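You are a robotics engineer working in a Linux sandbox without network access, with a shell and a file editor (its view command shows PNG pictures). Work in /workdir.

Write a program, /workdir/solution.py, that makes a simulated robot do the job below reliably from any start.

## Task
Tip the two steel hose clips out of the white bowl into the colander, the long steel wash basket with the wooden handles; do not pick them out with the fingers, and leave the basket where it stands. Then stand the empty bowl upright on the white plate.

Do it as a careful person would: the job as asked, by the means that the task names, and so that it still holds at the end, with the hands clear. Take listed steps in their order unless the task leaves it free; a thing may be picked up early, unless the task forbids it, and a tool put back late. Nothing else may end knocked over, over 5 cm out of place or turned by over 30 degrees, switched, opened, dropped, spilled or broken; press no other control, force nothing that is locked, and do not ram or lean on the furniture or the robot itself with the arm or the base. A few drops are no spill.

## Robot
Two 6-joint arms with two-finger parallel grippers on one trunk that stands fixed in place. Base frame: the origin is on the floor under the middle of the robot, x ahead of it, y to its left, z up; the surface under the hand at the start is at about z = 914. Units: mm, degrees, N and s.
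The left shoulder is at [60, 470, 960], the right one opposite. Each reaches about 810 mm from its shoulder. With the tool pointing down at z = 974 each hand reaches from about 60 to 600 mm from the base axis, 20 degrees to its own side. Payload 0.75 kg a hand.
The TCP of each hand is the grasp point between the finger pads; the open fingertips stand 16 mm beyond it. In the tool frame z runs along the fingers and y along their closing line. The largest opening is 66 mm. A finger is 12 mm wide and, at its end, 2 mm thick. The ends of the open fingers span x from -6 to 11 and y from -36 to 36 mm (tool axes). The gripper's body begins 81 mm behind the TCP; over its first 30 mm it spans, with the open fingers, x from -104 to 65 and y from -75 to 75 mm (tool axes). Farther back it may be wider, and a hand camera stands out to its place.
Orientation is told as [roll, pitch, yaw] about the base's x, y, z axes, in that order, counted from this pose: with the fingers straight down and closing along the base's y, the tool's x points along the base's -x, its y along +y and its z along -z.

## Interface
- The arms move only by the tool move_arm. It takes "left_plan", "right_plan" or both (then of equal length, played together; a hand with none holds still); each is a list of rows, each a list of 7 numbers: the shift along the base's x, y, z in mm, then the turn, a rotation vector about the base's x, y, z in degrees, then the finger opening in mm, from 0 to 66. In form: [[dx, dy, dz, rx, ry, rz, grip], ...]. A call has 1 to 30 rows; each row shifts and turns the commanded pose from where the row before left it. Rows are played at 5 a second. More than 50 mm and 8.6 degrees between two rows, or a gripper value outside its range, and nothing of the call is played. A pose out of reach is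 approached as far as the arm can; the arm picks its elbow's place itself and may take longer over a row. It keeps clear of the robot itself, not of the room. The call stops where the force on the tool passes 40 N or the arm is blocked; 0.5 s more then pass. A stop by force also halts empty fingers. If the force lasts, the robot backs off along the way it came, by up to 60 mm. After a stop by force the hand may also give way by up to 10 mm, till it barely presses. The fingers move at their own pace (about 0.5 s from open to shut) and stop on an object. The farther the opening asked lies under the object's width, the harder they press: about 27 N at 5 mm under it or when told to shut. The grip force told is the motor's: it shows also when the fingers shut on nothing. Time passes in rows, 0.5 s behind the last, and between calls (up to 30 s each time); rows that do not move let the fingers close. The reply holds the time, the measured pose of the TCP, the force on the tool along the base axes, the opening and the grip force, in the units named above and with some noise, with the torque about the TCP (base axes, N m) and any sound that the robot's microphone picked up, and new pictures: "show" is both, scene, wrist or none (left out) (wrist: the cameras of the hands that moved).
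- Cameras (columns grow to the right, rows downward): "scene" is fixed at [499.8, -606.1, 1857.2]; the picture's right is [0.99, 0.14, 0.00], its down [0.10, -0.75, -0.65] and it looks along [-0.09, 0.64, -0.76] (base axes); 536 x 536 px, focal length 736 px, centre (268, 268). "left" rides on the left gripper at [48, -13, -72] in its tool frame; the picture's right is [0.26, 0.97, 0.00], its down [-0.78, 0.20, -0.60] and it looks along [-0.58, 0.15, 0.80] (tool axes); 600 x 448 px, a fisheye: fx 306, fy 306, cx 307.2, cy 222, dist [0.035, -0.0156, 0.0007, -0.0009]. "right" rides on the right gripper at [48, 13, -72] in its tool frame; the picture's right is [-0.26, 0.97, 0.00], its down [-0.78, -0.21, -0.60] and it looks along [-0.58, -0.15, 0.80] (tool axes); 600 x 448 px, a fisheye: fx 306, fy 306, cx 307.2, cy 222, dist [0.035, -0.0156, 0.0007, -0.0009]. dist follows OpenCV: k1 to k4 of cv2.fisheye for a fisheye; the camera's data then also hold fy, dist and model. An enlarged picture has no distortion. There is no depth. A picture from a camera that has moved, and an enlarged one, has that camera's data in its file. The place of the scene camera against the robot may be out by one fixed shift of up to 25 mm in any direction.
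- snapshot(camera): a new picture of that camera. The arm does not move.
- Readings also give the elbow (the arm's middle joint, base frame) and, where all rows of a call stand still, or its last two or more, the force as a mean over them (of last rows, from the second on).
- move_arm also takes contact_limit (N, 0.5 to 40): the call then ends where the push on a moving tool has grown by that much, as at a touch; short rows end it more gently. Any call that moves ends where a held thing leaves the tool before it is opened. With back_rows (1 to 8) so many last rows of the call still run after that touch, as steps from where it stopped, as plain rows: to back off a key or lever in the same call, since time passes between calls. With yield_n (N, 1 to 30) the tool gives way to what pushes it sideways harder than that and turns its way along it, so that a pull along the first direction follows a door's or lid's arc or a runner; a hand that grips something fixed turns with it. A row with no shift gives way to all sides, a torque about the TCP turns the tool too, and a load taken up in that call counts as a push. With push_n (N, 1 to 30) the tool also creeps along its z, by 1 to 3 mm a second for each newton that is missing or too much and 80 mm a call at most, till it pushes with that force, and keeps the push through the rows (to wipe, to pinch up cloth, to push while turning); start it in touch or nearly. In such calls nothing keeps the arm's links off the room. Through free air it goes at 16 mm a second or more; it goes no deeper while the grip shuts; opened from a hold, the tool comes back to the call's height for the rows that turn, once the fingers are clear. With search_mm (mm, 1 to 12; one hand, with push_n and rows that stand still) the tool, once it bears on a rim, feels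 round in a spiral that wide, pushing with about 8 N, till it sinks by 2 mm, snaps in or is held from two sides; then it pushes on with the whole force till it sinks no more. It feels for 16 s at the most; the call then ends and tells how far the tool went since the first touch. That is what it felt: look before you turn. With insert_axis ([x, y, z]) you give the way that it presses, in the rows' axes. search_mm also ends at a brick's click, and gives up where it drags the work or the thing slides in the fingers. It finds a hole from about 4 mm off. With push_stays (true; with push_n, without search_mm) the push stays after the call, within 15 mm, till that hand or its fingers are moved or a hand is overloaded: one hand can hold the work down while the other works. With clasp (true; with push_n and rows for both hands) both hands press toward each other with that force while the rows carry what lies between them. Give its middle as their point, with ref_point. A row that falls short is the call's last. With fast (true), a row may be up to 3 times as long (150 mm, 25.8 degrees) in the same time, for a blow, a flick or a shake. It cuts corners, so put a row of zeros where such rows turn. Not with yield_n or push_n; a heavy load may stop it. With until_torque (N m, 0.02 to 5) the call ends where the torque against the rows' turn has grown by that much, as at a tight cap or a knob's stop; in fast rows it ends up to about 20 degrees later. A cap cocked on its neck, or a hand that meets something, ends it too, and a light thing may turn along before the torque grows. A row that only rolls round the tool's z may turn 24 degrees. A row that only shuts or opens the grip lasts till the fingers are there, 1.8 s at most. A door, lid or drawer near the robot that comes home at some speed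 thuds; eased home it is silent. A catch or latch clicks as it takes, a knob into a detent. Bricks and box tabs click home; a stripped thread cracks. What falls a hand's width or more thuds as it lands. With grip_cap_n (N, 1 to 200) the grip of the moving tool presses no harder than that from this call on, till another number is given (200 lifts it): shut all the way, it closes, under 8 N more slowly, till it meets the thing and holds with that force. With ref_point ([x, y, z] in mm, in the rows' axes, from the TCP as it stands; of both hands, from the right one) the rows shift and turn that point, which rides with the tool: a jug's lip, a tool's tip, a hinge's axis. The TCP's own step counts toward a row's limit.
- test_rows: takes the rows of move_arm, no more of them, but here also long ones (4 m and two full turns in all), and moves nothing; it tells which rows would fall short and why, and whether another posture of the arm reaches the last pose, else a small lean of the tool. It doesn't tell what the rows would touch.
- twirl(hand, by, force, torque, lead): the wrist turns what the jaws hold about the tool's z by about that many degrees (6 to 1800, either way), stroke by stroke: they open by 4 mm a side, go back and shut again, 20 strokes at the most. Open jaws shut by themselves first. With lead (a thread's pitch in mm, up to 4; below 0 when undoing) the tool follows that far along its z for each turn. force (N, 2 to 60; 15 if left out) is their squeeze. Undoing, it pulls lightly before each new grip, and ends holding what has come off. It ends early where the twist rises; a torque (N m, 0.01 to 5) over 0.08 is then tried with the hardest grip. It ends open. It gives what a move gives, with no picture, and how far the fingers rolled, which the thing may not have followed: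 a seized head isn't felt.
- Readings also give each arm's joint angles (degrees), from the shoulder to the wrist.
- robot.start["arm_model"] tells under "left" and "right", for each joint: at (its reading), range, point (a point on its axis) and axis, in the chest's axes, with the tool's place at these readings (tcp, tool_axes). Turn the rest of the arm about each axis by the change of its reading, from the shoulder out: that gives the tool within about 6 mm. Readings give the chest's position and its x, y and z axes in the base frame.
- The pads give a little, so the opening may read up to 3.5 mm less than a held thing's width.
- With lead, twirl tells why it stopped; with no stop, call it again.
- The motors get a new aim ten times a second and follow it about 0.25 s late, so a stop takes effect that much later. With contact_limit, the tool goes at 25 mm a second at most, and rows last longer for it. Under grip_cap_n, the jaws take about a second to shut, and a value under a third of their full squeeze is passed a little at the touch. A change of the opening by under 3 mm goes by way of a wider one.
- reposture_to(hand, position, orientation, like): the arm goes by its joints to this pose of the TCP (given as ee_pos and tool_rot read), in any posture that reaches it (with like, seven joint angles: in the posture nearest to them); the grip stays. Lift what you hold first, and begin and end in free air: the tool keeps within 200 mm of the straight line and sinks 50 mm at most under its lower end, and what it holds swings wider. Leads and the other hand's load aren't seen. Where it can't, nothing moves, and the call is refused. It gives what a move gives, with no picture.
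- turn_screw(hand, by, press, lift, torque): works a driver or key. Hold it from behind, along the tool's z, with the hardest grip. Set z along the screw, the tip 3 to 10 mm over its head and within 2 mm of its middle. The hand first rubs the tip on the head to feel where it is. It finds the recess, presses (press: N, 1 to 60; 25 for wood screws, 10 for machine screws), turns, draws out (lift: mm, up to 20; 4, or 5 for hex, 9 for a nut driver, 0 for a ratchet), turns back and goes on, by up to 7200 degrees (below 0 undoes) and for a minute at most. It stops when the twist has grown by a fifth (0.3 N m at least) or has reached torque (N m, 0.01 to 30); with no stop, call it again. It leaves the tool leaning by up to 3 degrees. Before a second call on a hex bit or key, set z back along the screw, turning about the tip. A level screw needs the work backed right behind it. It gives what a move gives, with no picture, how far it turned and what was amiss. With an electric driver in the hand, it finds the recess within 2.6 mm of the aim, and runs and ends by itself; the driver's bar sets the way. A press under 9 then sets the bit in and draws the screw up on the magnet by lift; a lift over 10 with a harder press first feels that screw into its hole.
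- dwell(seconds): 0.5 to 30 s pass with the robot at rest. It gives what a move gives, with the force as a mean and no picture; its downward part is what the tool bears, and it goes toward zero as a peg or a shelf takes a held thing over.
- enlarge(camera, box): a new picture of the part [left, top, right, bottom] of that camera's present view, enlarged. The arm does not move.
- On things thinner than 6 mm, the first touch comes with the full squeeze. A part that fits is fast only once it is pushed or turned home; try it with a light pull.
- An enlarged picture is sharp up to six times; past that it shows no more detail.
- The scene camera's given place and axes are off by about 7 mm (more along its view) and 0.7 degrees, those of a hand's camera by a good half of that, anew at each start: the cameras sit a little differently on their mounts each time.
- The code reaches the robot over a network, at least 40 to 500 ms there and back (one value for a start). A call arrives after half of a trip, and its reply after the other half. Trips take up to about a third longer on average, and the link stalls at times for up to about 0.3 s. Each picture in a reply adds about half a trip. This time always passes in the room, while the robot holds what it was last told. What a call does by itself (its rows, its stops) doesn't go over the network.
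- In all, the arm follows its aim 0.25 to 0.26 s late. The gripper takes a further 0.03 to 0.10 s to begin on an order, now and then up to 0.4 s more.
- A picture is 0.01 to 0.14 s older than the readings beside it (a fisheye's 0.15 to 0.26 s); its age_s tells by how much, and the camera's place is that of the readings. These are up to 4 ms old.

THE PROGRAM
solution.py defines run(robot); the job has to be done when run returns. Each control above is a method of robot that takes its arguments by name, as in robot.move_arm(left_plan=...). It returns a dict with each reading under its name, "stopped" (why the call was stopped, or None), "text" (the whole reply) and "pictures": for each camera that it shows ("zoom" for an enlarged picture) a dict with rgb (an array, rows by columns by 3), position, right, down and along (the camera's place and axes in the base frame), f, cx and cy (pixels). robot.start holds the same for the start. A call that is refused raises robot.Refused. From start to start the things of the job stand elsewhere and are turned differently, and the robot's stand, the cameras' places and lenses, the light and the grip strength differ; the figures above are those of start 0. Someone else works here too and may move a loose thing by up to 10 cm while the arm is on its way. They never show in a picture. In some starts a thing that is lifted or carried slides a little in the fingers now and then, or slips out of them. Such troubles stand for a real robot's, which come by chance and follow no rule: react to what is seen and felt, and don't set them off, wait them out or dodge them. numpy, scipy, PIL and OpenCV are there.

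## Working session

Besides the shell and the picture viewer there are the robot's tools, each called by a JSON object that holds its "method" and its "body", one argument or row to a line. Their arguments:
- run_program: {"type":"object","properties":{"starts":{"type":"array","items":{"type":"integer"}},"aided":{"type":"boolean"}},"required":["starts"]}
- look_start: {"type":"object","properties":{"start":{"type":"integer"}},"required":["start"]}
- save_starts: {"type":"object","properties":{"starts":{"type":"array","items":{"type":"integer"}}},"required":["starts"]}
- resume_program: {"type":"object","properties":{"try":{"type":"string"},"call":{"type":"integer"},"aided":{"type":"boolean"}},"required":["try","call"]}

Start 0 reads:
clock: 0.0
left_ee_pos: [300.1, 469.5, 1158.2]
left_tool_rot: [0.0, 0.4, 0.1]
left_ft_force: [0.0, 0.8, 0.0]
left_ft_torque: [0.02, -0.04, 0.02]
left_opening: 65.9
left_finger_force: 0.1
left_joint angles: [0.1, -19.3, 0.0, 90.8, 0.0, 108.9, 0.1]
left_elbow: [17.0, 469.8, 1263.0]
right_ee_pos: [300.7, -469.9, 1158.4]
right_tool_rot: [0.1, 0.4, -0.2]
right_ft_force: [1.0, -0.2, -0.3]
right_ft_torque: [-0.02, 0.02, 0.01]
right_opening: 65.9
right_finger_force: 0.0
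right_joint angles: [0.0, -19.2, 0.0, 90.8, 0.1, 108.9, 0.1]
right_elbow: [17.0, -470.0, 1263.0]
chest position: [-0.2, 0.0, 960.0]
chest axes: [[1.0, 0.0, 0.0], [0.0, 1.0, 0.0], [0.0, 0.0, 1.0]]
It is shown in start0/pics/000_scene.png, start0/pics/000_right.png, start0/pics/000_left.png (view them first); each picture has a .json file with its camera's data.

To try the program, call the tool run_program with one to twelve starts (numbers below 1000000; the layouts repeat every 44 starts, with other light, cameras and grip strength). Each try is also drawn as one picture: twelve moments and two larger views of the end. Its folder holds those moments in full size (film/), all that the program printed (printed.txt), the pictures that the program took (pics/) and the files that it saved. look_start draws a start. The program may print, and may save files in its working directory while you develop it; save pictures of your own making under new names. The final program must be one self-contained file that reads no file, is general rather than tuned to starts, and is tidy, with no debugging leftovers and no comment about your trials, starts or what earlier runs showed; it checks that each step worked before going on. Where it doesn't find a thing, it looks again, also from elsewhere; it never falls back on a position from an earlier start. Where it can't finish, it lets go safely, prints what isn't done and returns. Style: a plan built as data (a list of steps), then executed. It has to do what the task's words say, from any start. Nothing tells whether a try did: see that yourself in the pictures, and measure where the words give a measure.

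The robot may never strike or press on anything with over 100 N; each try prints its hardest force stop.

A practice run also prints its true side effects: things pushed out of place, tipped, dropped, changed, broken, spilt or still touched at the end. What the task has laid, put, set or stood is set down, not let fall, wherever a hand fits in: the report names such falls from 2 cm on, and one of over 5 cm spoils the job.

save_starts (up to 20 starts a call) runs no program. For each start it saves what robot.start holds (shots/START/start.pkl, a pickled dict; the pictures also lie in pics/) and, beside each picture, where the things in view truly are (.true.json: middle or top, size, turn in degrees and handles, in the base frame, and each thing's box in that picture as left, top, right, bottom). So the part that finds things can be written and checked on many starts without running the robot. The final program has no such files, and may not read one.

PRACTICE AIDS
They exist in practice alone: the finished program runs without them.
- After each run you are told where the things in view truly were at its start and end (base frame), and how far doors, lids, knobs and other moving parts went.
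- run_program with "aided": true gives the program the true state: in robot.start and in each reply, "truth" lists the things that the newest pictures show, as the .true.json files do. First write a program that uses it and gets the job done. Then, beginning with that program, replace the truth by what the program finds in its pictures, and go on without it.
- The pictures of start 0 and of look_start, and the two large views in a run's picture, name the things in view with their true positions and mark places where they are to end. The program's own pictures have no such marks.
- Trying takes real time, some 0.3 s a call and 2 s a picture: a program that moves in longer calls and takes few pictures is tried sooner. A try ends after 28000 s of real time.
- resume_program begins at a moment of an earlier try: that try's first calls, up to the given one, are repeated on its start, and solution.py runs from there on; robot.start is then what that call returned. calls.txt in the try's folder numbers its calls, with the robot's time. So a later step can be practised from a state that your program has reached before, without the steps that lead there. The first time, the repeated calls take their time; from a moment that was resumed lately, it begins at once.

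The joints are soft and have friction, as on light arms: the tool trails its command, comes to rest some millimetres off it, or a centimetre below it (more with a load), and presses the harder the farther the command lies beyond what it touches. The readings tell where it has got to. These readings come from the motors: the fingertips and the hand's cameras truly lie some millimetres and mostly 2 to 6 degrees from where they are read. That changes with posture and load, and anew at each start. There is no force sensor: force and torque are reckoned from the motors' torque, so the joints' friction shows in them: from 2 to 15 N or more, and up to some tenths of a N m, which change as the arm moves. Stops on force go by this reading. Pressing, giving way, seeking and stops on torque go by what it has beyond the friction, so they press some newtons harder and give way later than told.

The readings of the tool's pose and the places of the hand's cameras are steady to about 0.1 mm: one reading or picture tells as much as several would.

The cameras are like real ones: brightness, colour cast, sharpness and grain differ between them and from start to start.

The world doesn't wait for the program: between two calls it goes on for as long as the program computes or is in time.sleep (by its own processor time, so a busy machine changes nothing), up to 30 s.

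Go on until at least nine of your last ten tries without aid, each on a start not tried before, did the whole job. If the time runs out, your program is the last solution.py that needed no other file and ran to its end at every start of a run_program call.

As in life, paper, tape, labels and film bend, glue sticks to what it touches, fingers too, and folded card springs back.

```bash
cd /workdir; ls -laR . | head -50; cat start0/pics/*.json; python3 -c "import cv2, scipy, numpy; print(cv2.__version__, scipy.__version__, numpy.__version__)"; nproc; free -g
```

```text
.:
total 16
drwxr-xr-x  4 agent agent 4096 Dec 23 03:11 .
drwxr-xr-x 22 root  root  4096 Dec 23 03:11 ..
drwxr-xr-x  2 agent agent 4096 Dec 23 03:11 pics
drwxr-xr-x  3 agent agent 4096 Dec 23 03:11 start0

./pics:
total 8
drwxr-xr-x 2 agent agent 4096 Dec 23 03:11 .
drwxr-xr-x 4 agent agent 4096 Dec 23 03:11 ..

./start0:
total 12
drwxr-xr-x 3 agent agent 4096 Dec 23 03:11 .
drwxr-xr-x 4 agent agent 4096 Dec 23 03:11 ..
drwxr-xr-x 2 agent agent 4096 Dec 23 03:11 pics

./start0/pics:
total 1288
drwxr-xr-x 2 agent agent   4096 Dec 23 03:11 .
drwxr-xr-x 3 agent agent   4096 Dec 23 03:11 ..
-rw-r--r-- 1 agent agent    271 Jan  1  1970 000_left.json
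-rw-r--r-- 1 agent agent 394665 Jan  1  1970 000_left.png
-rw-r--r-- 1 agent agent    275 Jan  1  1970 000_right.json
-rw-r--r-- 1 agent agent 392194 Jan  1  1970 000_right.png
-rw-r--r-- 1 agent agent    196 Jan  1  1970 000_scene.json
-rw-r--r-- 1 agent agent 506601 Jan  1  1970 000_scene.png
{"position": [252.3, 456.0, 1231.7], "right": [-0.2555, 0.9668, 0.0002], "down": [0.7797, 0.2058, 0.5914], "along": [0.5717, 0.1513, -0.8064], "f": 306.0, "cx": 307.2, "cy": 222.0, "fy": 306.0, "dist": [0.035, -0.0156, 0.0007, -0.0009], "model": "fisheye", "age_s": 0.24}{"position": [253.1, -457.0, 1231.5], "right": [0.2602, 0.9656, -0.0013], "down": [0.7792, -0.2091, 0.5909], "along": [0.5703, -0.1548, -0.8067], "f": 306.0, "cx": 307.2, "cy": 222.0, "fy": 306.0, "dist": [0.035, -0.0156, 0.0007, -0.0009], "model": "fisheye", "age_s": 0.221}{"position": [499.8, -606.1, 1857.2], "right": [0.9907, 0.1358, 0.0], "down": [0.1031, -0.7523, -0.6507], "along": [-0.0884, 0.6447, -0.7593], "f": 736.3, "cx": 268.0, "cy": 268.0, "age_s": 0.096}4.12.0 1.16.1 2.3.5
2
               total        used        free      shared  buff/cache   available
Mem:               3           0           3           0           0           3
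Swap:              0           0           0
```

View /workdir/start0/pics/000_scene.png

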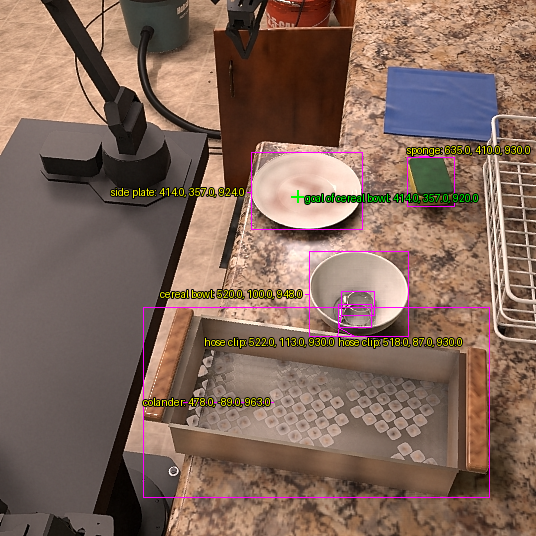

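View /workdir/start0/pics/000_right.png

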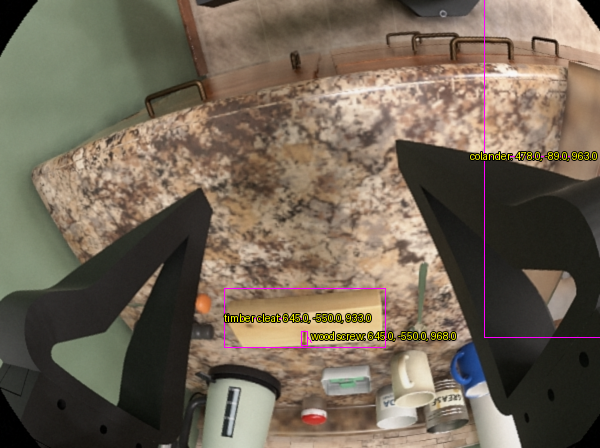

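View /workdir/start0/pics/000_left.png

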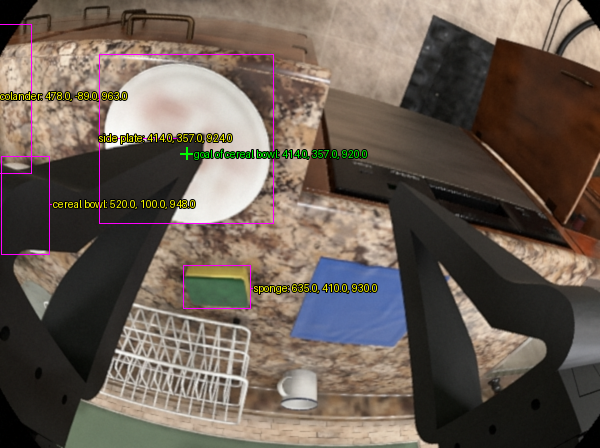

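{"method": "save_starts", "body": {
  "starts": [0,1,2,3,4,5,6,7,8,9,10,11,12,13,14,15,16,17,18,19]
}}

```text
shots/0: start.pkl, pics/000_scene.true.json, pics/000_right.true.json, pics/000_left.true.json
shots/1: start.pkl, pics/000_scene.true.json, pics/000_right.true.json, pics/000_left.true.json
shots/2: start.pkl, pics/000_scene.true.json, pics/000_right.true.json, pics/000_left.true.json
shots/3: start.pkl, pics/000_scene.true.json, pics/000_right.true.json, pics/000_left.true.json
shots/4: start.pkl, pics/000_scene.true.json, pics/000_right.true.json, pics/000_left.true.json
shots/5: start.pkl, pics/000_scene.true.json, pics/000_right.true.json, pics/000_left.true.json
shots/6: start.pkl, pics/000_scene.true.json, pics/000_right.true.json, pics/000_left.true.json
shots/7: start.pkl, pics/000_scene.true.json, pics/000_right.true.json, pics/000_left.true.json
shots/8: start.pkl, pics/000_scene.true.json, pics/000_right.true.json, pics/000_left.true.json
shots/9: start.pkl, pics/000_scene.true.json, pics/000_right.true.json, pics/000_left.true.json
shots/10: start.pkl, pics/000_scene.true.json, pics/000_right.true.json, pics/000_left.true.json
shots/11: start.pkl, pics/000_scene.true.json, pics/000_right.true.json, pics/000_left.true.json
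shots/12: start.pkl, pics/000_scene.true.json, pics/000_right.true.json, pics/000_left.true.json
shots/13: start.pkl, pics/000_scene.true.json, pics/000_right.true.json, pics/000_left.true.json
shots/14: start.pkl, pics/000_scene.true.json, pics/000_right.true.json, pics/000_left.true.json
shots/15: start.pkl, pics/000_scene.true.json, pics/000_right.true.json, pics/000_left.true.json
shots/16: start.pkl, pics/000_scene.true.json, pics/000_right.true.json, pics/000_left.true.json
shots/17: start.pkl, pics/000_scene.true.json, pics/000_right.true.json, pics/000_left.true.json
shots/18: start.pkl, pics/000_scene.true.json, pics/000_right.true.json, pics/000_left.true.json
shots/19: start.pkl, pics/000_scene.true.json, pics/000_right.true.json, pics/000_left.true.json
```

```bash
cd /workdir; ls shots/1 shots/1/pics; cat shots/1/pics/*.true.json; python3 -c "
import pickle
d=pickle.load(open('shots/1/start.pkl','rb'))
for k,v in d.items():
    if k=='pictures':
        for c,p in v.items():
            print(c,{a:(b if a!='rgb' else b.shape) for a,b in p.items()})
    else: print(k,':',v)
"
python3 -c "
from PIL import Image
for s0 in (0,):
  W=Image.new('RGB',(536*4,536*3))
  for i in range(12):
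    W.paste(Image.open(f'shots/{i}/pics/000_scene.png'),(536*(i%4),536*(i//4)))
  W.save('pics/m0.png')
"
```

```text
shots/1:
pics
start.pkl

shots/1/pics:
000_left.json
000_left.png
000_left.true.json
000_right.json
000_right.png
000_right.true.json
000_scene.json
000_scene.png
000_scene.true.json
{"time_s": 0.0, "things": [{"name": "cereal bowl", "centre": [620.0, 0.0, 948.0], "size": [150.0, 148.0, 68.0], "yaw": -90.0, "tilt": 0, "foot_top_z": [914.0, 982.0], "box": [-31, 218, -17, 253]}, {"name": "colander", "centre": [594.0, -239.0, 963.0], "size": [438.0, 179.0, 99.0], "yaw": -163.0, "tilt": 0, "foot_top_z": [914.0, 1013.0], "box": [-45, 177, -20, 286]}, {"name": "hose clip", "centre": [618.0, -13.0, 930.0], "size": [42.0, 49.0, 12.0], "yaw": -89.0, "tilt": 4, "foot_top_z": [922.0, 938.0]}, {"name": "hose clip", "centre": [622.0, 13.0, 930.0], "size": [42.0, 49.0, 12.0], "yaw": -89.0, "tilt": 5, "foot_top_z": [922.0, 938.0]}, {"name": "plate", "top": [531.0, 274.0, 920.0], "size": [117.0, 117.0], "yaw": -101.0}, {"name": "side plate", "centre": [531.0, 274.0, 924.0], "size": [200.0, 197.0, 20.0], "yaw": -101.0, "tilt": 0, "foot_top_z": [914.0, 934.0], "box": [72, 151, 194, 265]}]}{"time_s": 0.0, "things": [{"name": "cereal bowl", "centre": [620.0, 0.0, 948.0], "size": [150.0, 148.0, 68.0], "yaw": -90.0, "tilt": 0, "foot_top_z": [914.0, 982.0]}, {"name": "colander", "centre": [594.0, -239.0, 963.0], "size": [438.0, 179.0, 99.0], "yaw": -163.0, "tilt": 0, "foot_top_z": [914.0, 1013.0], "box": [380, 78, 547, 368]}, {"name": "hose clip", "centre": [618.0, -13.0, 930.0], "size": [42.0, 49.0, 12.0], "yaw": -89.0, "tilt": 4, "foot_top_z": [922.0, 938.0]}, {"name": "hose clip", "centre": [622.0, 13.0, 930.0], "size": [42.0, 49.0, 12.0], "yaw": -89.0, "tilt": 5, "foot_top_z":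 [922.0, 938.0]}, {"name": "plate", "top": [531.0, 274.0, 920.0], "size": [117.0, 117.0], "yaw": -101.0}, {"name": "side plate", "centre": [531.0, 274.0, 924.0], "size": [200.0, 197.0, 20.0], "yaw": -101.0, "tilt": 0, "foot_top_z": [914.0, 934.0], "box": [621, 99, 659, 176]}]}{"time_s": 0.0, "things": [{"name": "cereal bowl", "centre": [620.0, 0.0, 948.0], "size": [150.0, 148.0, 68.0], "yaw": -90.0, "tilt": 0, "foot_top_z": [914.0, 982.0], "box": [266, 224, 330, 277]}, {"name": "colander", "centre": [594.0, -239.0, 963.0], "size": [438.0, 179.0, 99.0], "yaw": -163.0, "tilt": 0, "foot_top_z": [914.0, 1013.0], "box": [267, 229, 451, 423]}, {"name": "hose clip", "centre": [618.0, -13.0, 930.0], "size": [42.0, 49.0, 12.0], "yaw": -89.0, "tilt": 4, "foot_top_z": [922.0, 938.0], "box": [291, 257, 311, 270]}, {"name": "hose clip", "centre": [622.0, 13.0, 930.0], "size": [42.0, 49.0, 12.0], "yaw": -89.0, "tilt": 5, "foot_top_z": [922.0, 938.0], "box": [285, 249, 305, 267]}, {"name": "plate", "top": [531.0, 274.0, 920.0], "size": [117.0, 117.0], "yaw": -101.0}, {"name": "side plate", "centre": [531.0, 274.0, 924.0], "size": [200.0, 197.0, 20.0], "yaw": -101.0, "tilt": 0, "foot_top_z": [914.0, 934.0], "box": [165, 190, 241, 243]}]}stopped : None
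text : clock: 0.0
left_ee_pos: [300.0, 470.0, 1158.2]
left_tool_rot: [0.1, 0.4, 0.1]
left_ft_force: [0.3, -0.4, -0.2]
left_ft_torque: [0.02, -0.09, -0.03]
left_opening: 65.9
left_finger_force: 0.2
left_joint angles: [0.1, -19.3, 0.0, 90.8, -0.1, 108.9, 0.1]
left_elbow: [17.0, 469.9, 1263.2]
right_ee_pos: [300.4, -469.9, 1158.2]
right_tool_rot: [-0.1, 0.4, 0.2]
right_ft_force: [-0.4, 0.2, 0.6]
right_ft_torque: [-0.02, 0.01, 0.02]
right_opening: 65.9
right_finger_force: 0.0
right_joint angles: [0.1, -19.2, 0.0, 90.8, -0.1, 108.9, -0.2]
right_elbow: [17.0, -469.9, 1263.0]
chest position: [0.1, 0.0, 959.7]
chest axes: [[1.0, 0.0, 0.0], [0.0, 1.0, 0.0], [0.0, 0.0, 1.0]]
clock : 0.0
left_ee_pos : [300.0, 470.0, 1158.2]
left_tool_rot : [0.1, 0.4, 0.1]
left_ft_force : [0.3, -0.4, -0.2]
left_ft_torque : [0.02, -0.09, -0.03]
left_opening : 65.9
left_finger_force : 0.2
left_joint angles : [0.1, -19.3, 0.0, 90.8, -0.1, 108.9, 0.1]
left_elbow : [17.0, 469.9, 1263.2]
right_ee_pos : [300.4, -469.9, 1158.2]
right_tool_rot : [-0.1, 0.4, 0.2]
right_ft_force : [-0.4, 0.2, 0.6]
right_ft_torque : [-0.02, 0.01, 0.02]
right_opening : 65.9
right_finger_force : 0.0
right_joint angles : [0.1, -19.2, 0.0, 90.8, -0.1, 108.9, -0.2]
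right_elbow : [17.0, -469.9, 1263.0]
chest position : [0.1, 0.0, 959.7]
chest axes : [[1.0, 0.0, 0.0], [0.0, 1.0, 0.0], [0.0, 0.0, 1.0]]
scene {'position': array([ 121.4, -553.3, 1803.3]), 'right': array([ 0.7807, -0.6249,  0.    ]), 'down': array([-0.4727, -0.5906, -0.654 ]), 'along': array([ 0.4087,  0.5106, -0.7565]), 'f': 477.2, 'cx': 268.0, 'cy': 268.0, 'age_s': 0.047, 'rgb': (536, 536, 3)}
right {'position': array([ 253.2, -457.5, 1231.6]), 'right': array([ 0.2536,  0.9673, -0.0036]), 'down': array([ 0.7809, -0.2025,  0.591 ]), 'along': array([ 0.5709, -0.1527, -0.8067]), 'f': 306.0, 'cx': 307.2, 'cy': 222.0, 'fy': 306.0, 'dist': array([ 0.035 , -0.0156,  0.0007, -0.0009]), 'model': 'fisheye', 'age_s': 0.224, 'rgb': (448, 600, 3)}
left {'position': array([ 252. ,  455.9, 1231.7]), 'right': array([-0.2564,  0.9666,  0.004 ]), 'down': array([0.7801, 0.2046, 0.5913]), 'along': array([ 0.5707,  0.1549, -0.8065]), 'f': 306.0, 'cx': 307.2, 'cy': 222.0, 'fy': 306.0, 'dist': array([ 0.035 , -0.0156,  0.0007, -0.0009]), 'model': 'fisheye', 'age_s': 0.211, 'rgb': (448, 600, 3)}
arm_model : {'left': {'at': [0.12, -19.31, 0.0, 90.84, -0.13, 108.94, 0.1], 'range': [[-175.0, 175.0], [-104.0, 70.0], [0.0, 0.0], [2.0, 178.0], [-175.0, 175.0], [-105.0, 126.0], [-175.0, 175.0]], 'point': [[60.0, 470.0, -48.0], [60.0, 470.0, 0.0], [60.0, 470.0, 0.0], [17.0, 470.1, 302.8], [206.7, 469.7, 366.2], [301.5, 469.5, 397.8], [300.7, 469.7, 293.1]], 'axis': [[0.0, 0.0, -1.0], [0.0022, 1.0, 0.0], [0.0, 0.0, 0.0], [0.0022, 1.0, 0.0], [-0.9485, 0.0021, -0.3168], [0.0014, 1.0, 0.0022], [0.0082, -0.0022, 1.0]], 'slides': [False, False, False, False, False, False, False], 'tcp': [300.0, 469.9, 198.1], 'tool_axes': [[-1.0, -0.0011, 0.0074], [-0.0011, 1.0, 0.0022], [-0.0074, 0.0022, -1.0]]}, 'right':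 {'at': [0.09, -19.24, 0.0, 90.79, -0.11, 108.92, -0.16], 'range': [[-175.0, 175.0], [-104.0, 70.0], [0.0, 0.0], [2.0, 178.0], [-175.0, 175.0], [-105.0, 126.0], [-175.0, 175.0]], 'point': [[60.0, -470.0, -48.1], [60.0, -470.0, 0.0], [60.0, -470.0, 0.0], [17.4, -470.1, 302.9], [207.1, -469.8, 366.2], [302.0, -469.6, 397.8], [301.1, -469.8, 293.1]], 'axis': [[0.0, 0.0, 1.0], [-0.0016, 1.0, 0.0], [0.0, 0.0, 0.0], [-0.0016, 1.0, 0.0], [0.9486, 0.0015, 0.3165], [-0.001, 1.0, -0.0018], [-0.0082, -0.0018, -1.0]], 'slides': [False, False, False, False, False, False, False], 'tcp': [300.4, -470.0, 198.1], 'tool_axes': [[-1.0, -0.003, 0.0074], [-0.003, 1.0, -0.0018], [-0.0074, -0.0018, -1.0]]}}
```

View /workdir/pics/m0.png

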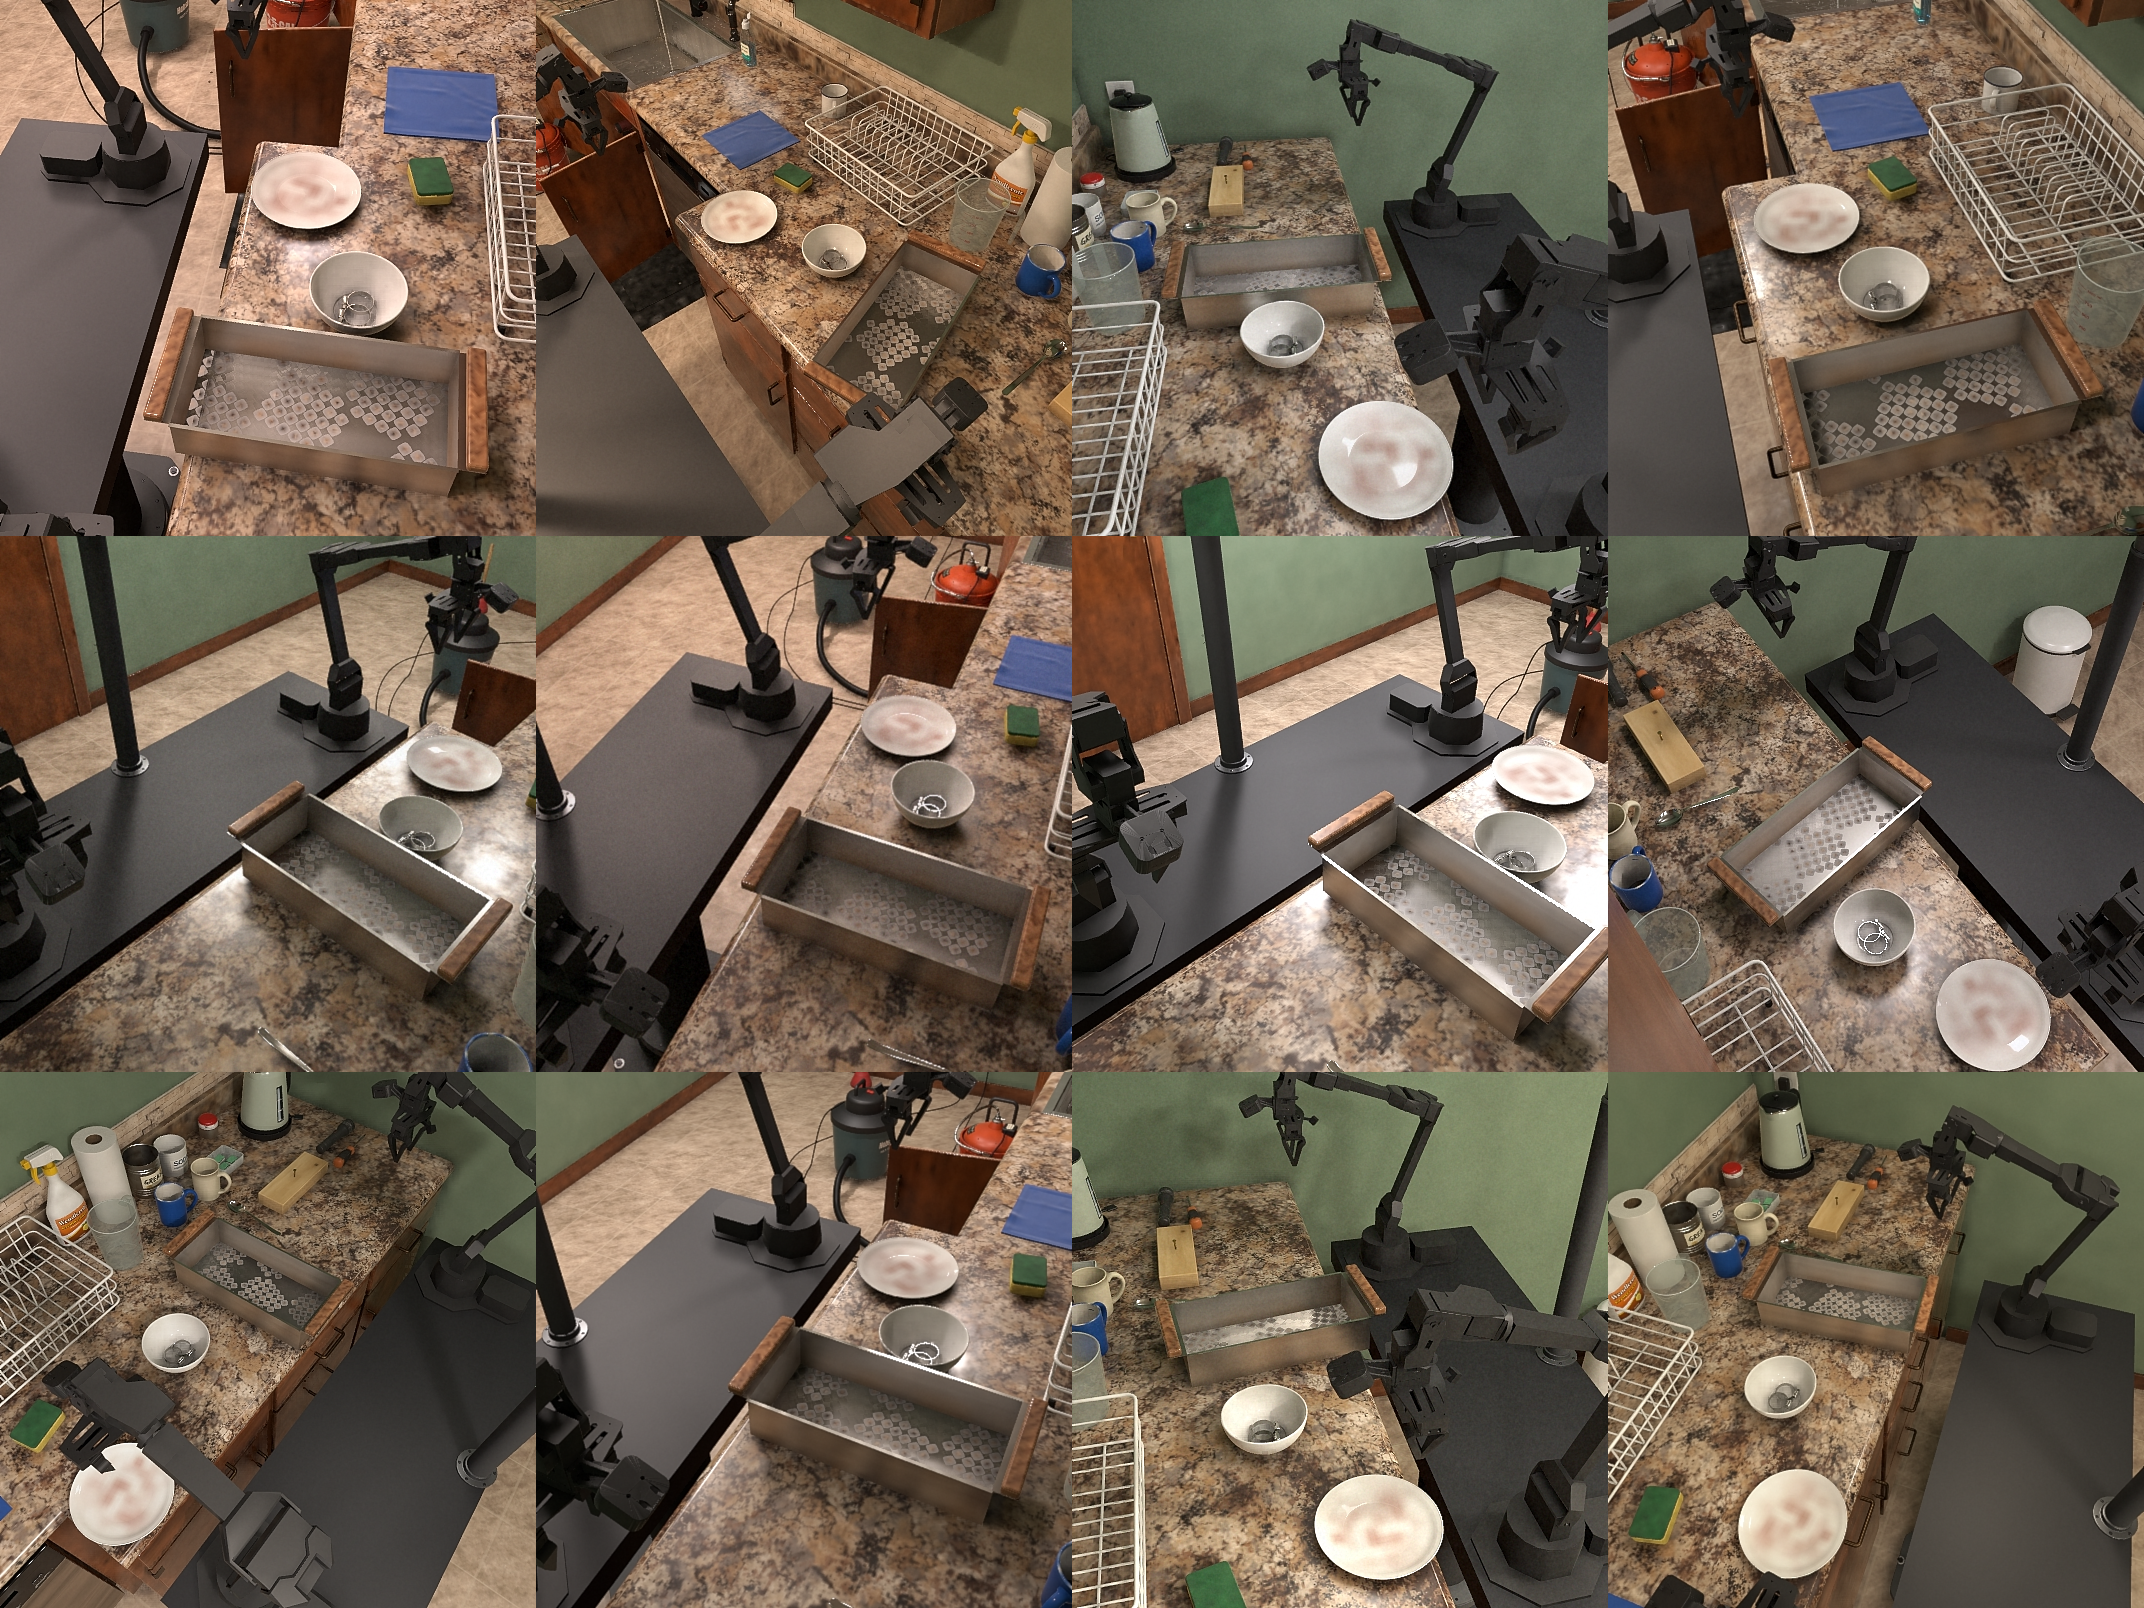

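```bash
cd /workdir; cat > tab.py <<'E'
import json,pickle,sys,glob,os
import numpy as np
for s in sorted(int(x) for x in os.listdir('shots')):
    T={}
    for c in ('scene','left','right'):
        for t in json.load(open(f'shots/{s}/pics/000_{c}.true.json'))['things']:
            T[t['name']]=t
    d=pickle.load(open(f'shots/{s}/start.pkl','rb'))
    p=d['pictures']['scene']
    b,c,pl=T['cereal bowl'],T['colander'],T['side plate']
    print(s,'bowl',b['centre'],b['size'],'col',c['centre'],c['size'],c['yaw'],'plate',pl['centre'],pl['size'][0],'sp',T.get('sponge',{}).get('centre'),'cam',p['position'],p['f'], d['left_ee_pos'])
print(T.keys())
E
python3 tab.py; python3 -c "
from PIL import Image
W=Image.new('RGB',(536*4,536*2))
for i in range(8):
    W.paste(Image.open(f'shots/{i+12}/pics/000_scene.png'),(536*(i%4),536*(i//4)))
W.save('pics/m1.png')
W=Image.new('RGB',(600*3,448*3))
for i in range(9):
    W.paste(Image.open(f'shots/{i+1}/pics/000_left.png'),(600*(i%3),448*(i//3)))
W.save('pics/m2.png')
"
```

```text
0 bowl [520.0, 100.0, 948.0] [150.0, 148.0, 68.0] col [478.0, -89.0, 963.0] [438.0, 179.0, 99.0] 178.0 plate [414.0, 357.0, 924.0] 200.0 sp [635.0, 410.0, 930.0] cam [ 499.8 -606.1 1857.2] 736.3 [300.1, 469.5, 1158.2]
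1 bowl [620.0, 0.0, 948.0] [150.0, 148.0, 68.0] col [594.0, -239.0, 963.0] [438.0, 179.0, 99.0] -163.0 plate [531.0, 274.0, 924.0] 200.0 sp None cam [ 121.4 -553.3 1803.3] 477.2 [300.0, 470.0, 1158.2]
2 bowl [520.0, 100.0, 948.0] [150.0, 148.0, 68.0] col [520.0, -80.0, 963.0] [438.0, 179.0, 99.0] 0.0 plate [383.0, 347.0, 924.0] 200.0 sp [635.0, 410.0, 930.0] cam [ 530.3  792.2 1605.3] 517.6 [300.2, 469.9, 1158.1]
3 bowl [470.0, 150.0, 948.0] [150.0, 148.0, 68.0] col [471.0, -76.0, 963.0] [438.0, 179.0, 99.0] 179.0 plate [393.0, 392.0, 924.0] 200.0 sp [585.0, 460.0, 930.0] cam [ 229.7 -647.1 1837.5] 718.9 [300.1, 470.2, 1158.0]
4 bowl [470.0, 150.0, 948.0] [150.0, 148.0, 68.0] col [470.0, -30.0, 963.0] [438.0, 179.0, 99.0] 0.0 plate [394.0, 414.0, 924.0] 200.0 sp [585.0, 460.0, 930.0] cam [ 832.  -646.9 1743.5] 631.6 [300.1, 469.5, 1158.3]
5 bowl [520.0, 200.0, 948.0] [150.0, 148.0, 68.0] col [528.0, -57.0, 963.0] [438.0, 179.0, 99.0] 179.0 plate [415.0, 417.0, 924.0] 200.0 sp [635.0, 510.0, 930.0] cam [ 649.2 -678.  1822.6] 664.3 [300.4, 470.5, 1157.8]
6 bowl [470.0, 100.0, 948.0] [150.0, 148.0, 68.0] col [470.0, -80.0, 963.0] [438.0, 179.0, 99.0] 0.0 plate [363.0, 353.0, 924.0] 200.0 sp [585.0, 410.0, 930.0] cam [ 838.4 -636.9 1678.9] 629.2 [300.2, 470.4, 1158.5]
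7 bowl [470.0, 150.0, 948.0] [150.0, 148.0, 68.0] col [435.0, -76.0, 963.0] [438.0, 179.0, 99.0] 11.0 plate [382.0, 387.0, 924.0] 200.0 sp [585.0, 460.0, 930.0] cam [ 796.1  663.5 2200.9] 736.3 [300.5, 470.4, 1157.9]
8 bowl [470.0, 200.0, 948.0] [150.0, 148.0, 68.0] col [445.0, -61.0, 963.0] [438.0, 179.0, 99.0] -179.0 plate [344.0, 505.0, 924.0] 200.0 sp [585.0, 510.0, 930.0] cam [ -33.6  581.  1911.2] 503.2 [300.1, 469.7, 1158.2]
9 bowl [470.0, 150.0, 948.0] [150.0, 148.0, 68.0] col [470.0, -30.0, 963.0] [438.0, 179.0, 99.0] 0.0 plate [364.0, 379.0, 924.0] 200.0 sp [585.0, 460.0, 930.0] cam [ 656.1 -700.  1766.9] 692.9 [300.3, 470.4, 1158.2]
10 bowl [470.0, 200.0, 948.0] [150.0, 148.0, 68.0] col [417.0, -81.0, 963.0] [438.0, 179.0, 99.0] -173.0 plate [328.0, 435.0, 924.0] 200.0 sp [585.0, 510.0, 930.0] cam [ 561.3 1124.1 1850.2] 716.2 [300.8, 470.5, 1158.2]
11 bowl [520.0, 0.0, 948.0] [150.0, 148.0, 68.0] col [490.0, -288.0, 963.0] [438.0, 179.0, 99.0] 4.0 plate [390.0, 241.0, 924.0] 200.0 sp [635.0, 310.0, 930.0] cam [ 161.2  523.9 1881.7] 511.4 [300.5, 470.4, 1158.2]
12 bowl [470.0, 100.0, 948.0] [150.0, 148.0, 68.0] col [470.0, -80.0, 963.0] [438.0, 179.0, 99.0] 0.0 plate [377.0, 336.0, 924.0] 200.0 sp [585.0, 410.0, 930.0] cam [ 442.9 -593.5 1854. ] 736.3 [300.4, 470.2, 1158.1]
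13 bowl [470.0, 150.0, 948.0] [150.0, 148.0, 68.0] col [421.0, -106.0, 963.0] [438.0, 179.0, 99.0] 177.0 plate [394.0, 395.0, 924.0] 200.0 sp [585.0, 460.0, 930.0] cam [-308.   816.6 1905.5] 734.4 [300.1, 470.6, 1158.2]
14 bowl [470.0, 100.0, 948.0] [150.0, 148.0, 68.0] col [432.0, -156.0, 963.0] [438.0, 179.0, 99.0] -10.0 plate [407.0, 342.0, 924.0] 200.0 sp [585.0, 410.0, 930.0] cam [ 397.2 -636.8 1803.2] 680.3 [300.5, 470.5, 1158.5]
15 bowl [520.0, 150.0, 948.0] [150.0, 148.0, 68.0] col [495.0, -113.0, 963.0] [438.0, 179.0, 99.0] -7.0 plate [443.0, 411.0, 924.0] 200.0 sp [635.0, 460.0, 930.0] cam [ 415.9 -703.7 1814.8] 736.3 [300.4, 470.1, 1158.9]
16 bowl [470.0, 150.0, 948.0] [150.0, 148.0, 68.0] col [428.0, -97.0, 963.0] [438.0, 179.0, 99.0] -2.0 plate [389.0, 402.0, 924.0] 200.0 sp [585.0, 460.0, 930.0] cam [-160.9  294.4 1893.8] 506.9 [300.6, 470.2, 1158.0]
17 bowl [520.0, 0.0, 948.0] [150.0, 148.0, 68.0] col [520.0, -180.0, 963.0] [438.0, 179.0, 99.0] 0.0 plate [408.0, 225.0, 924.0] 200.0 sp [635.0, 310.0, 930.0] cam [ 211.4  527.4 1871. ] 544.1 [300.6, 470.7, 1158.1]
18 bowl [470.0, 100.0, 948.0] [150.0, 148.0, 68.0] col [470.0, -80.0, 963.0] [438.0, 179.0, 99.0] 0.0 plate [411.0, 339.0, 924.0] 200.0 sp [585.0, 410.0, 930.0] cam [ 516.4  713.  1715.6] 527.1 [300.6, 470.6, 1158.4]
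19 bowl [470.0, 150.0, 948.0] [150.0, 148.0, 68.0] col [459.0, -33.0, 963.0] [438.0, 179.0, 99.0] -179.0 plate [336.0, 376.0, 924.0] 200.0 sp [585.0, 460.0, 930.0] cam [ 831.2 -377.8 1895.4] 683.2 [300.2, 469.8, 1157.9]
dict_keys(['cereal bowl', 'colander', 'hose clip', 'plate', 'side plate', 'wood screw', 'sponge', 'timber cleat', 'cross screwdriver', 'spoon'])
```

View /workdir/pics/m1.png

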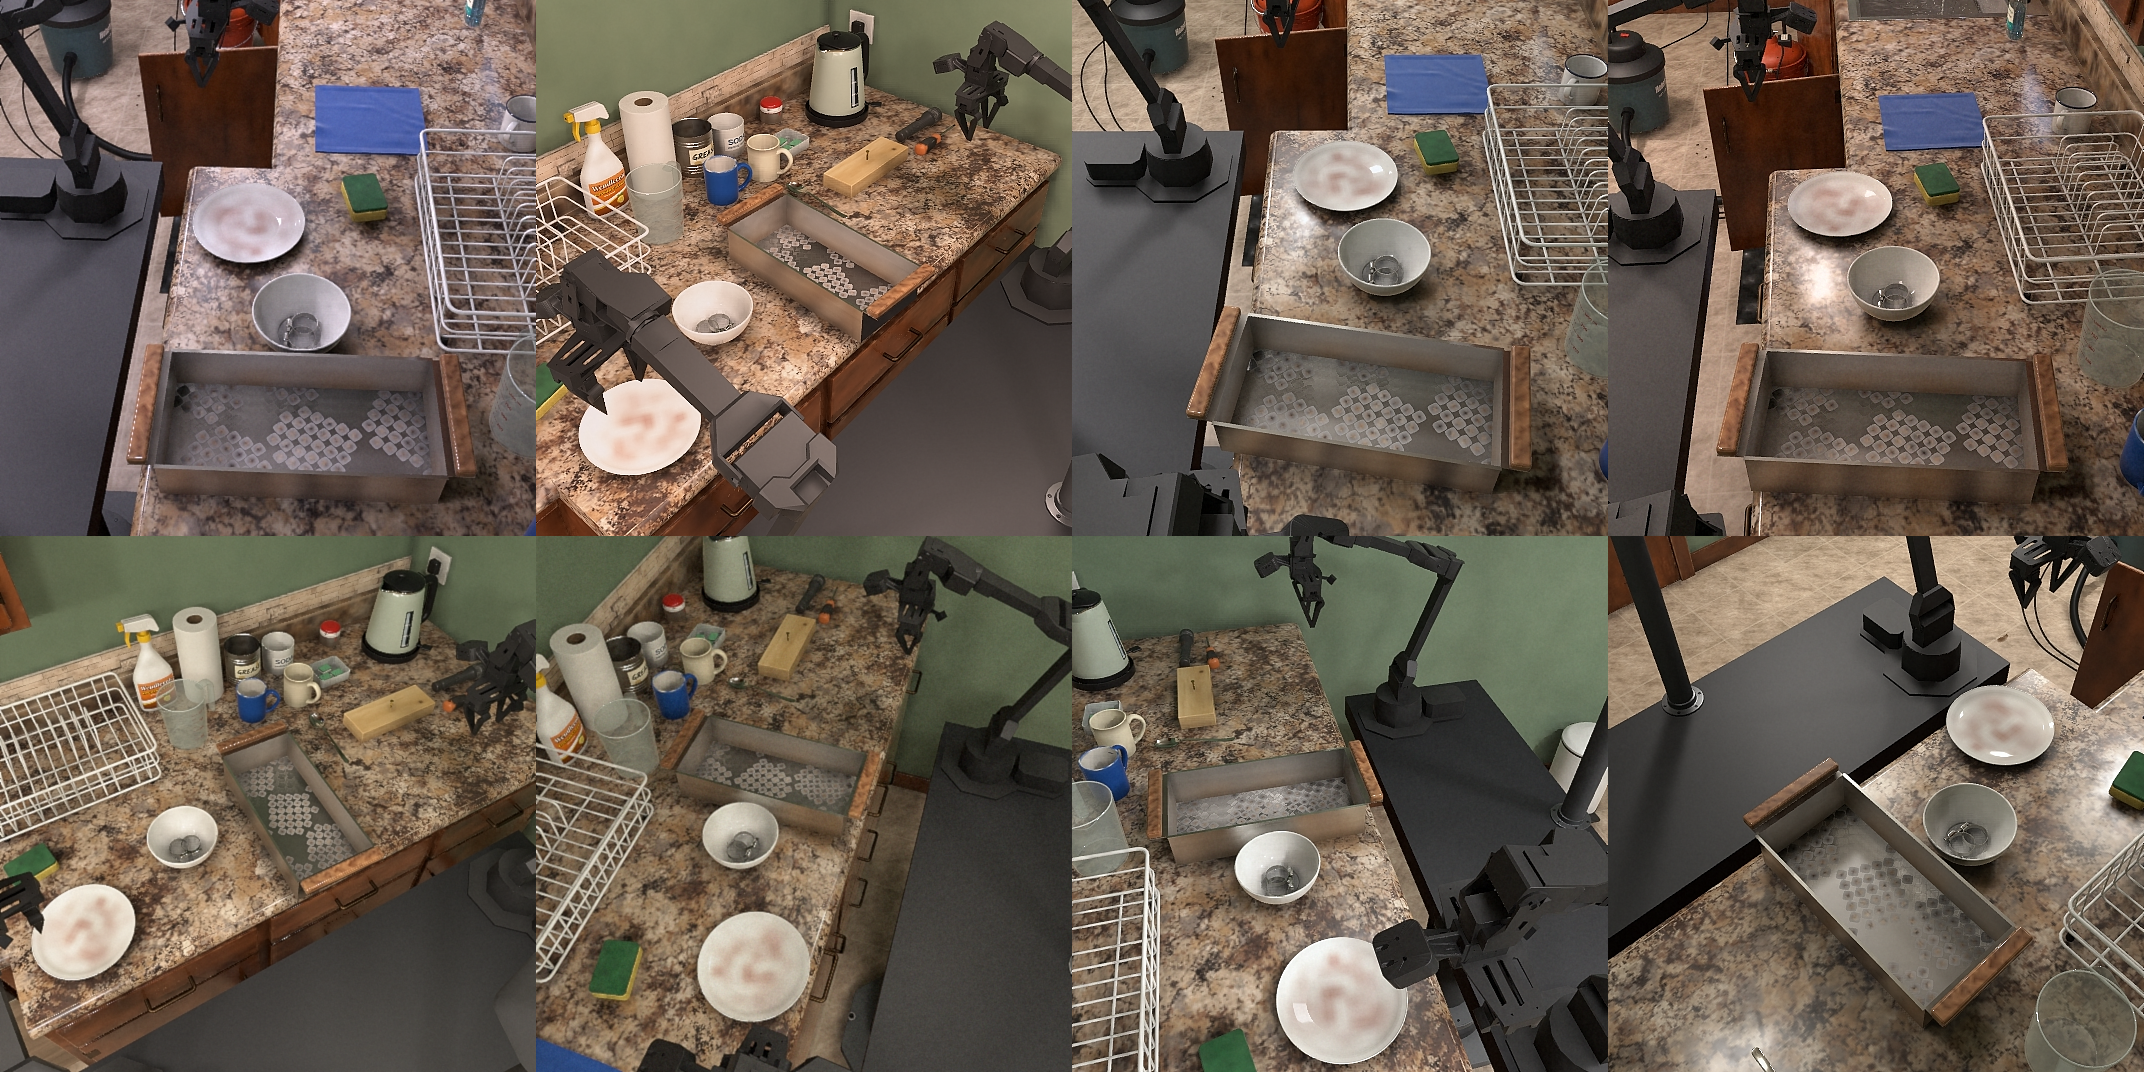

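View /workdir/pics/m2.png

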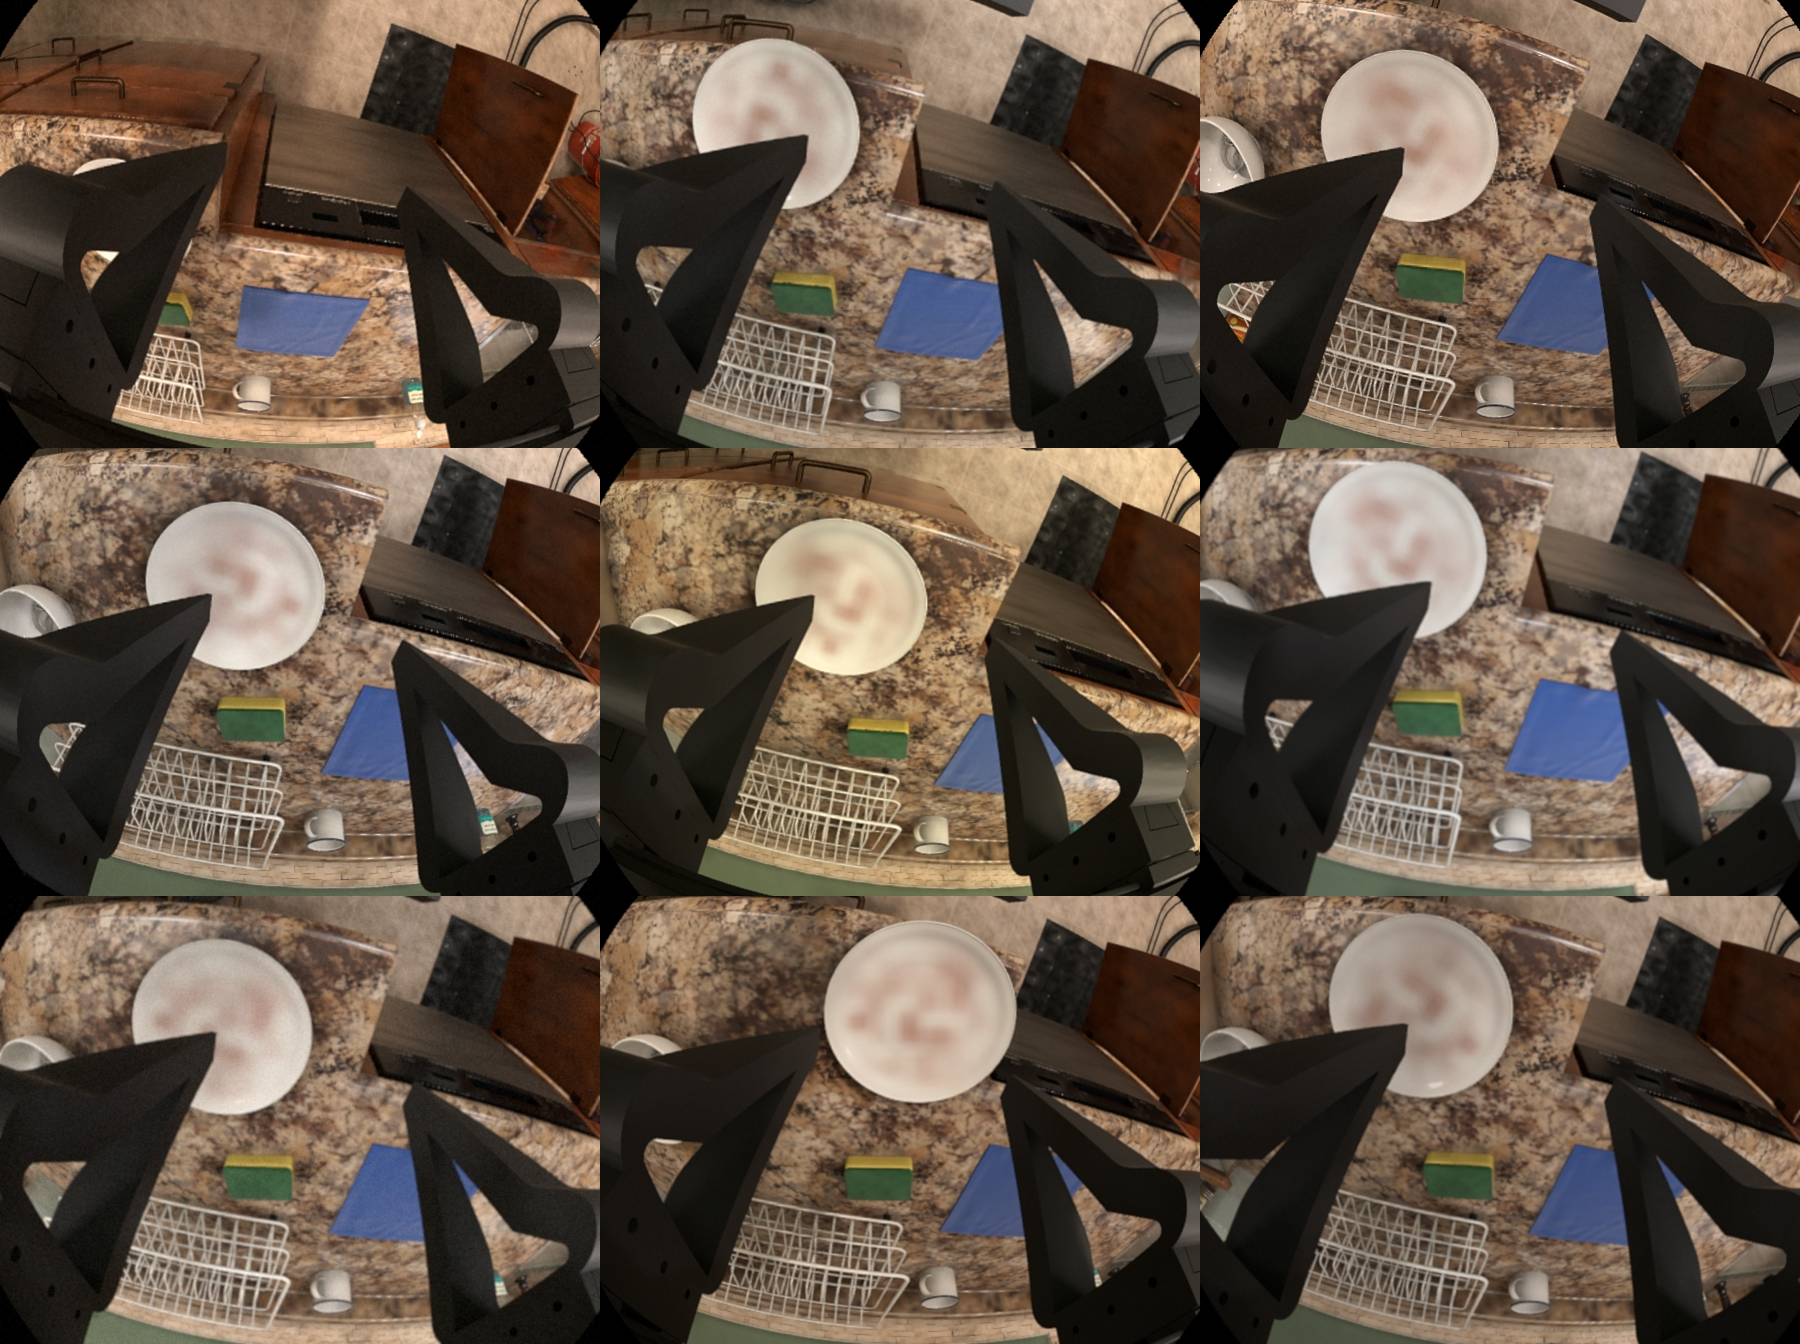

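```bash
cd /workdir; cat > solution.py <<'E'
import numpy as np, time, os
def run(robot):
    print(os.getcwd(), [m for m in dir(robot) if not m.startswith('_')])
    print(robot.start.get('truth'))
    r=robot.enlarge(camera='scene',box=[150,280,270,400])
    print(r['text']); print({k:v for k,v in r['pictures']['zoom'].items() if k!='rgb'}, r['pictures']['zoom']['rgb'].shape, r.keys())
    r=robot.enlarge(camera='scene',box=[80,170,330,420])
    r=robot.enlarge(camera='scene',box=[230,370,396,536])
    r=robot.enlarge(camera='scene',box=[220,10,350,140])
    r=robot.enlarge(camera='left',box=[100,20,300,220])
    print(r['text']); print({k:v for k,v in r['pictures']['zoom'].items() if k!='rgb'}, r['pictures']['zoom']['rgb'].shape, r.keys())
    r=robot.test_rows(left_plan=[[100,-200,0,0,0,0,66],[400,-200,0,0,0,0,66]])
    print(r)
    r=robot.move_arm(left_plan=[[10,-25,0,0,0,-4,66]]*8+[[0,0,0,0,0,0,0]]*3,show='both')
    print(r['text']); print({k:v for k,v in r.items() if k not in('pictures','text')})
E
```

```text
(no output)
```

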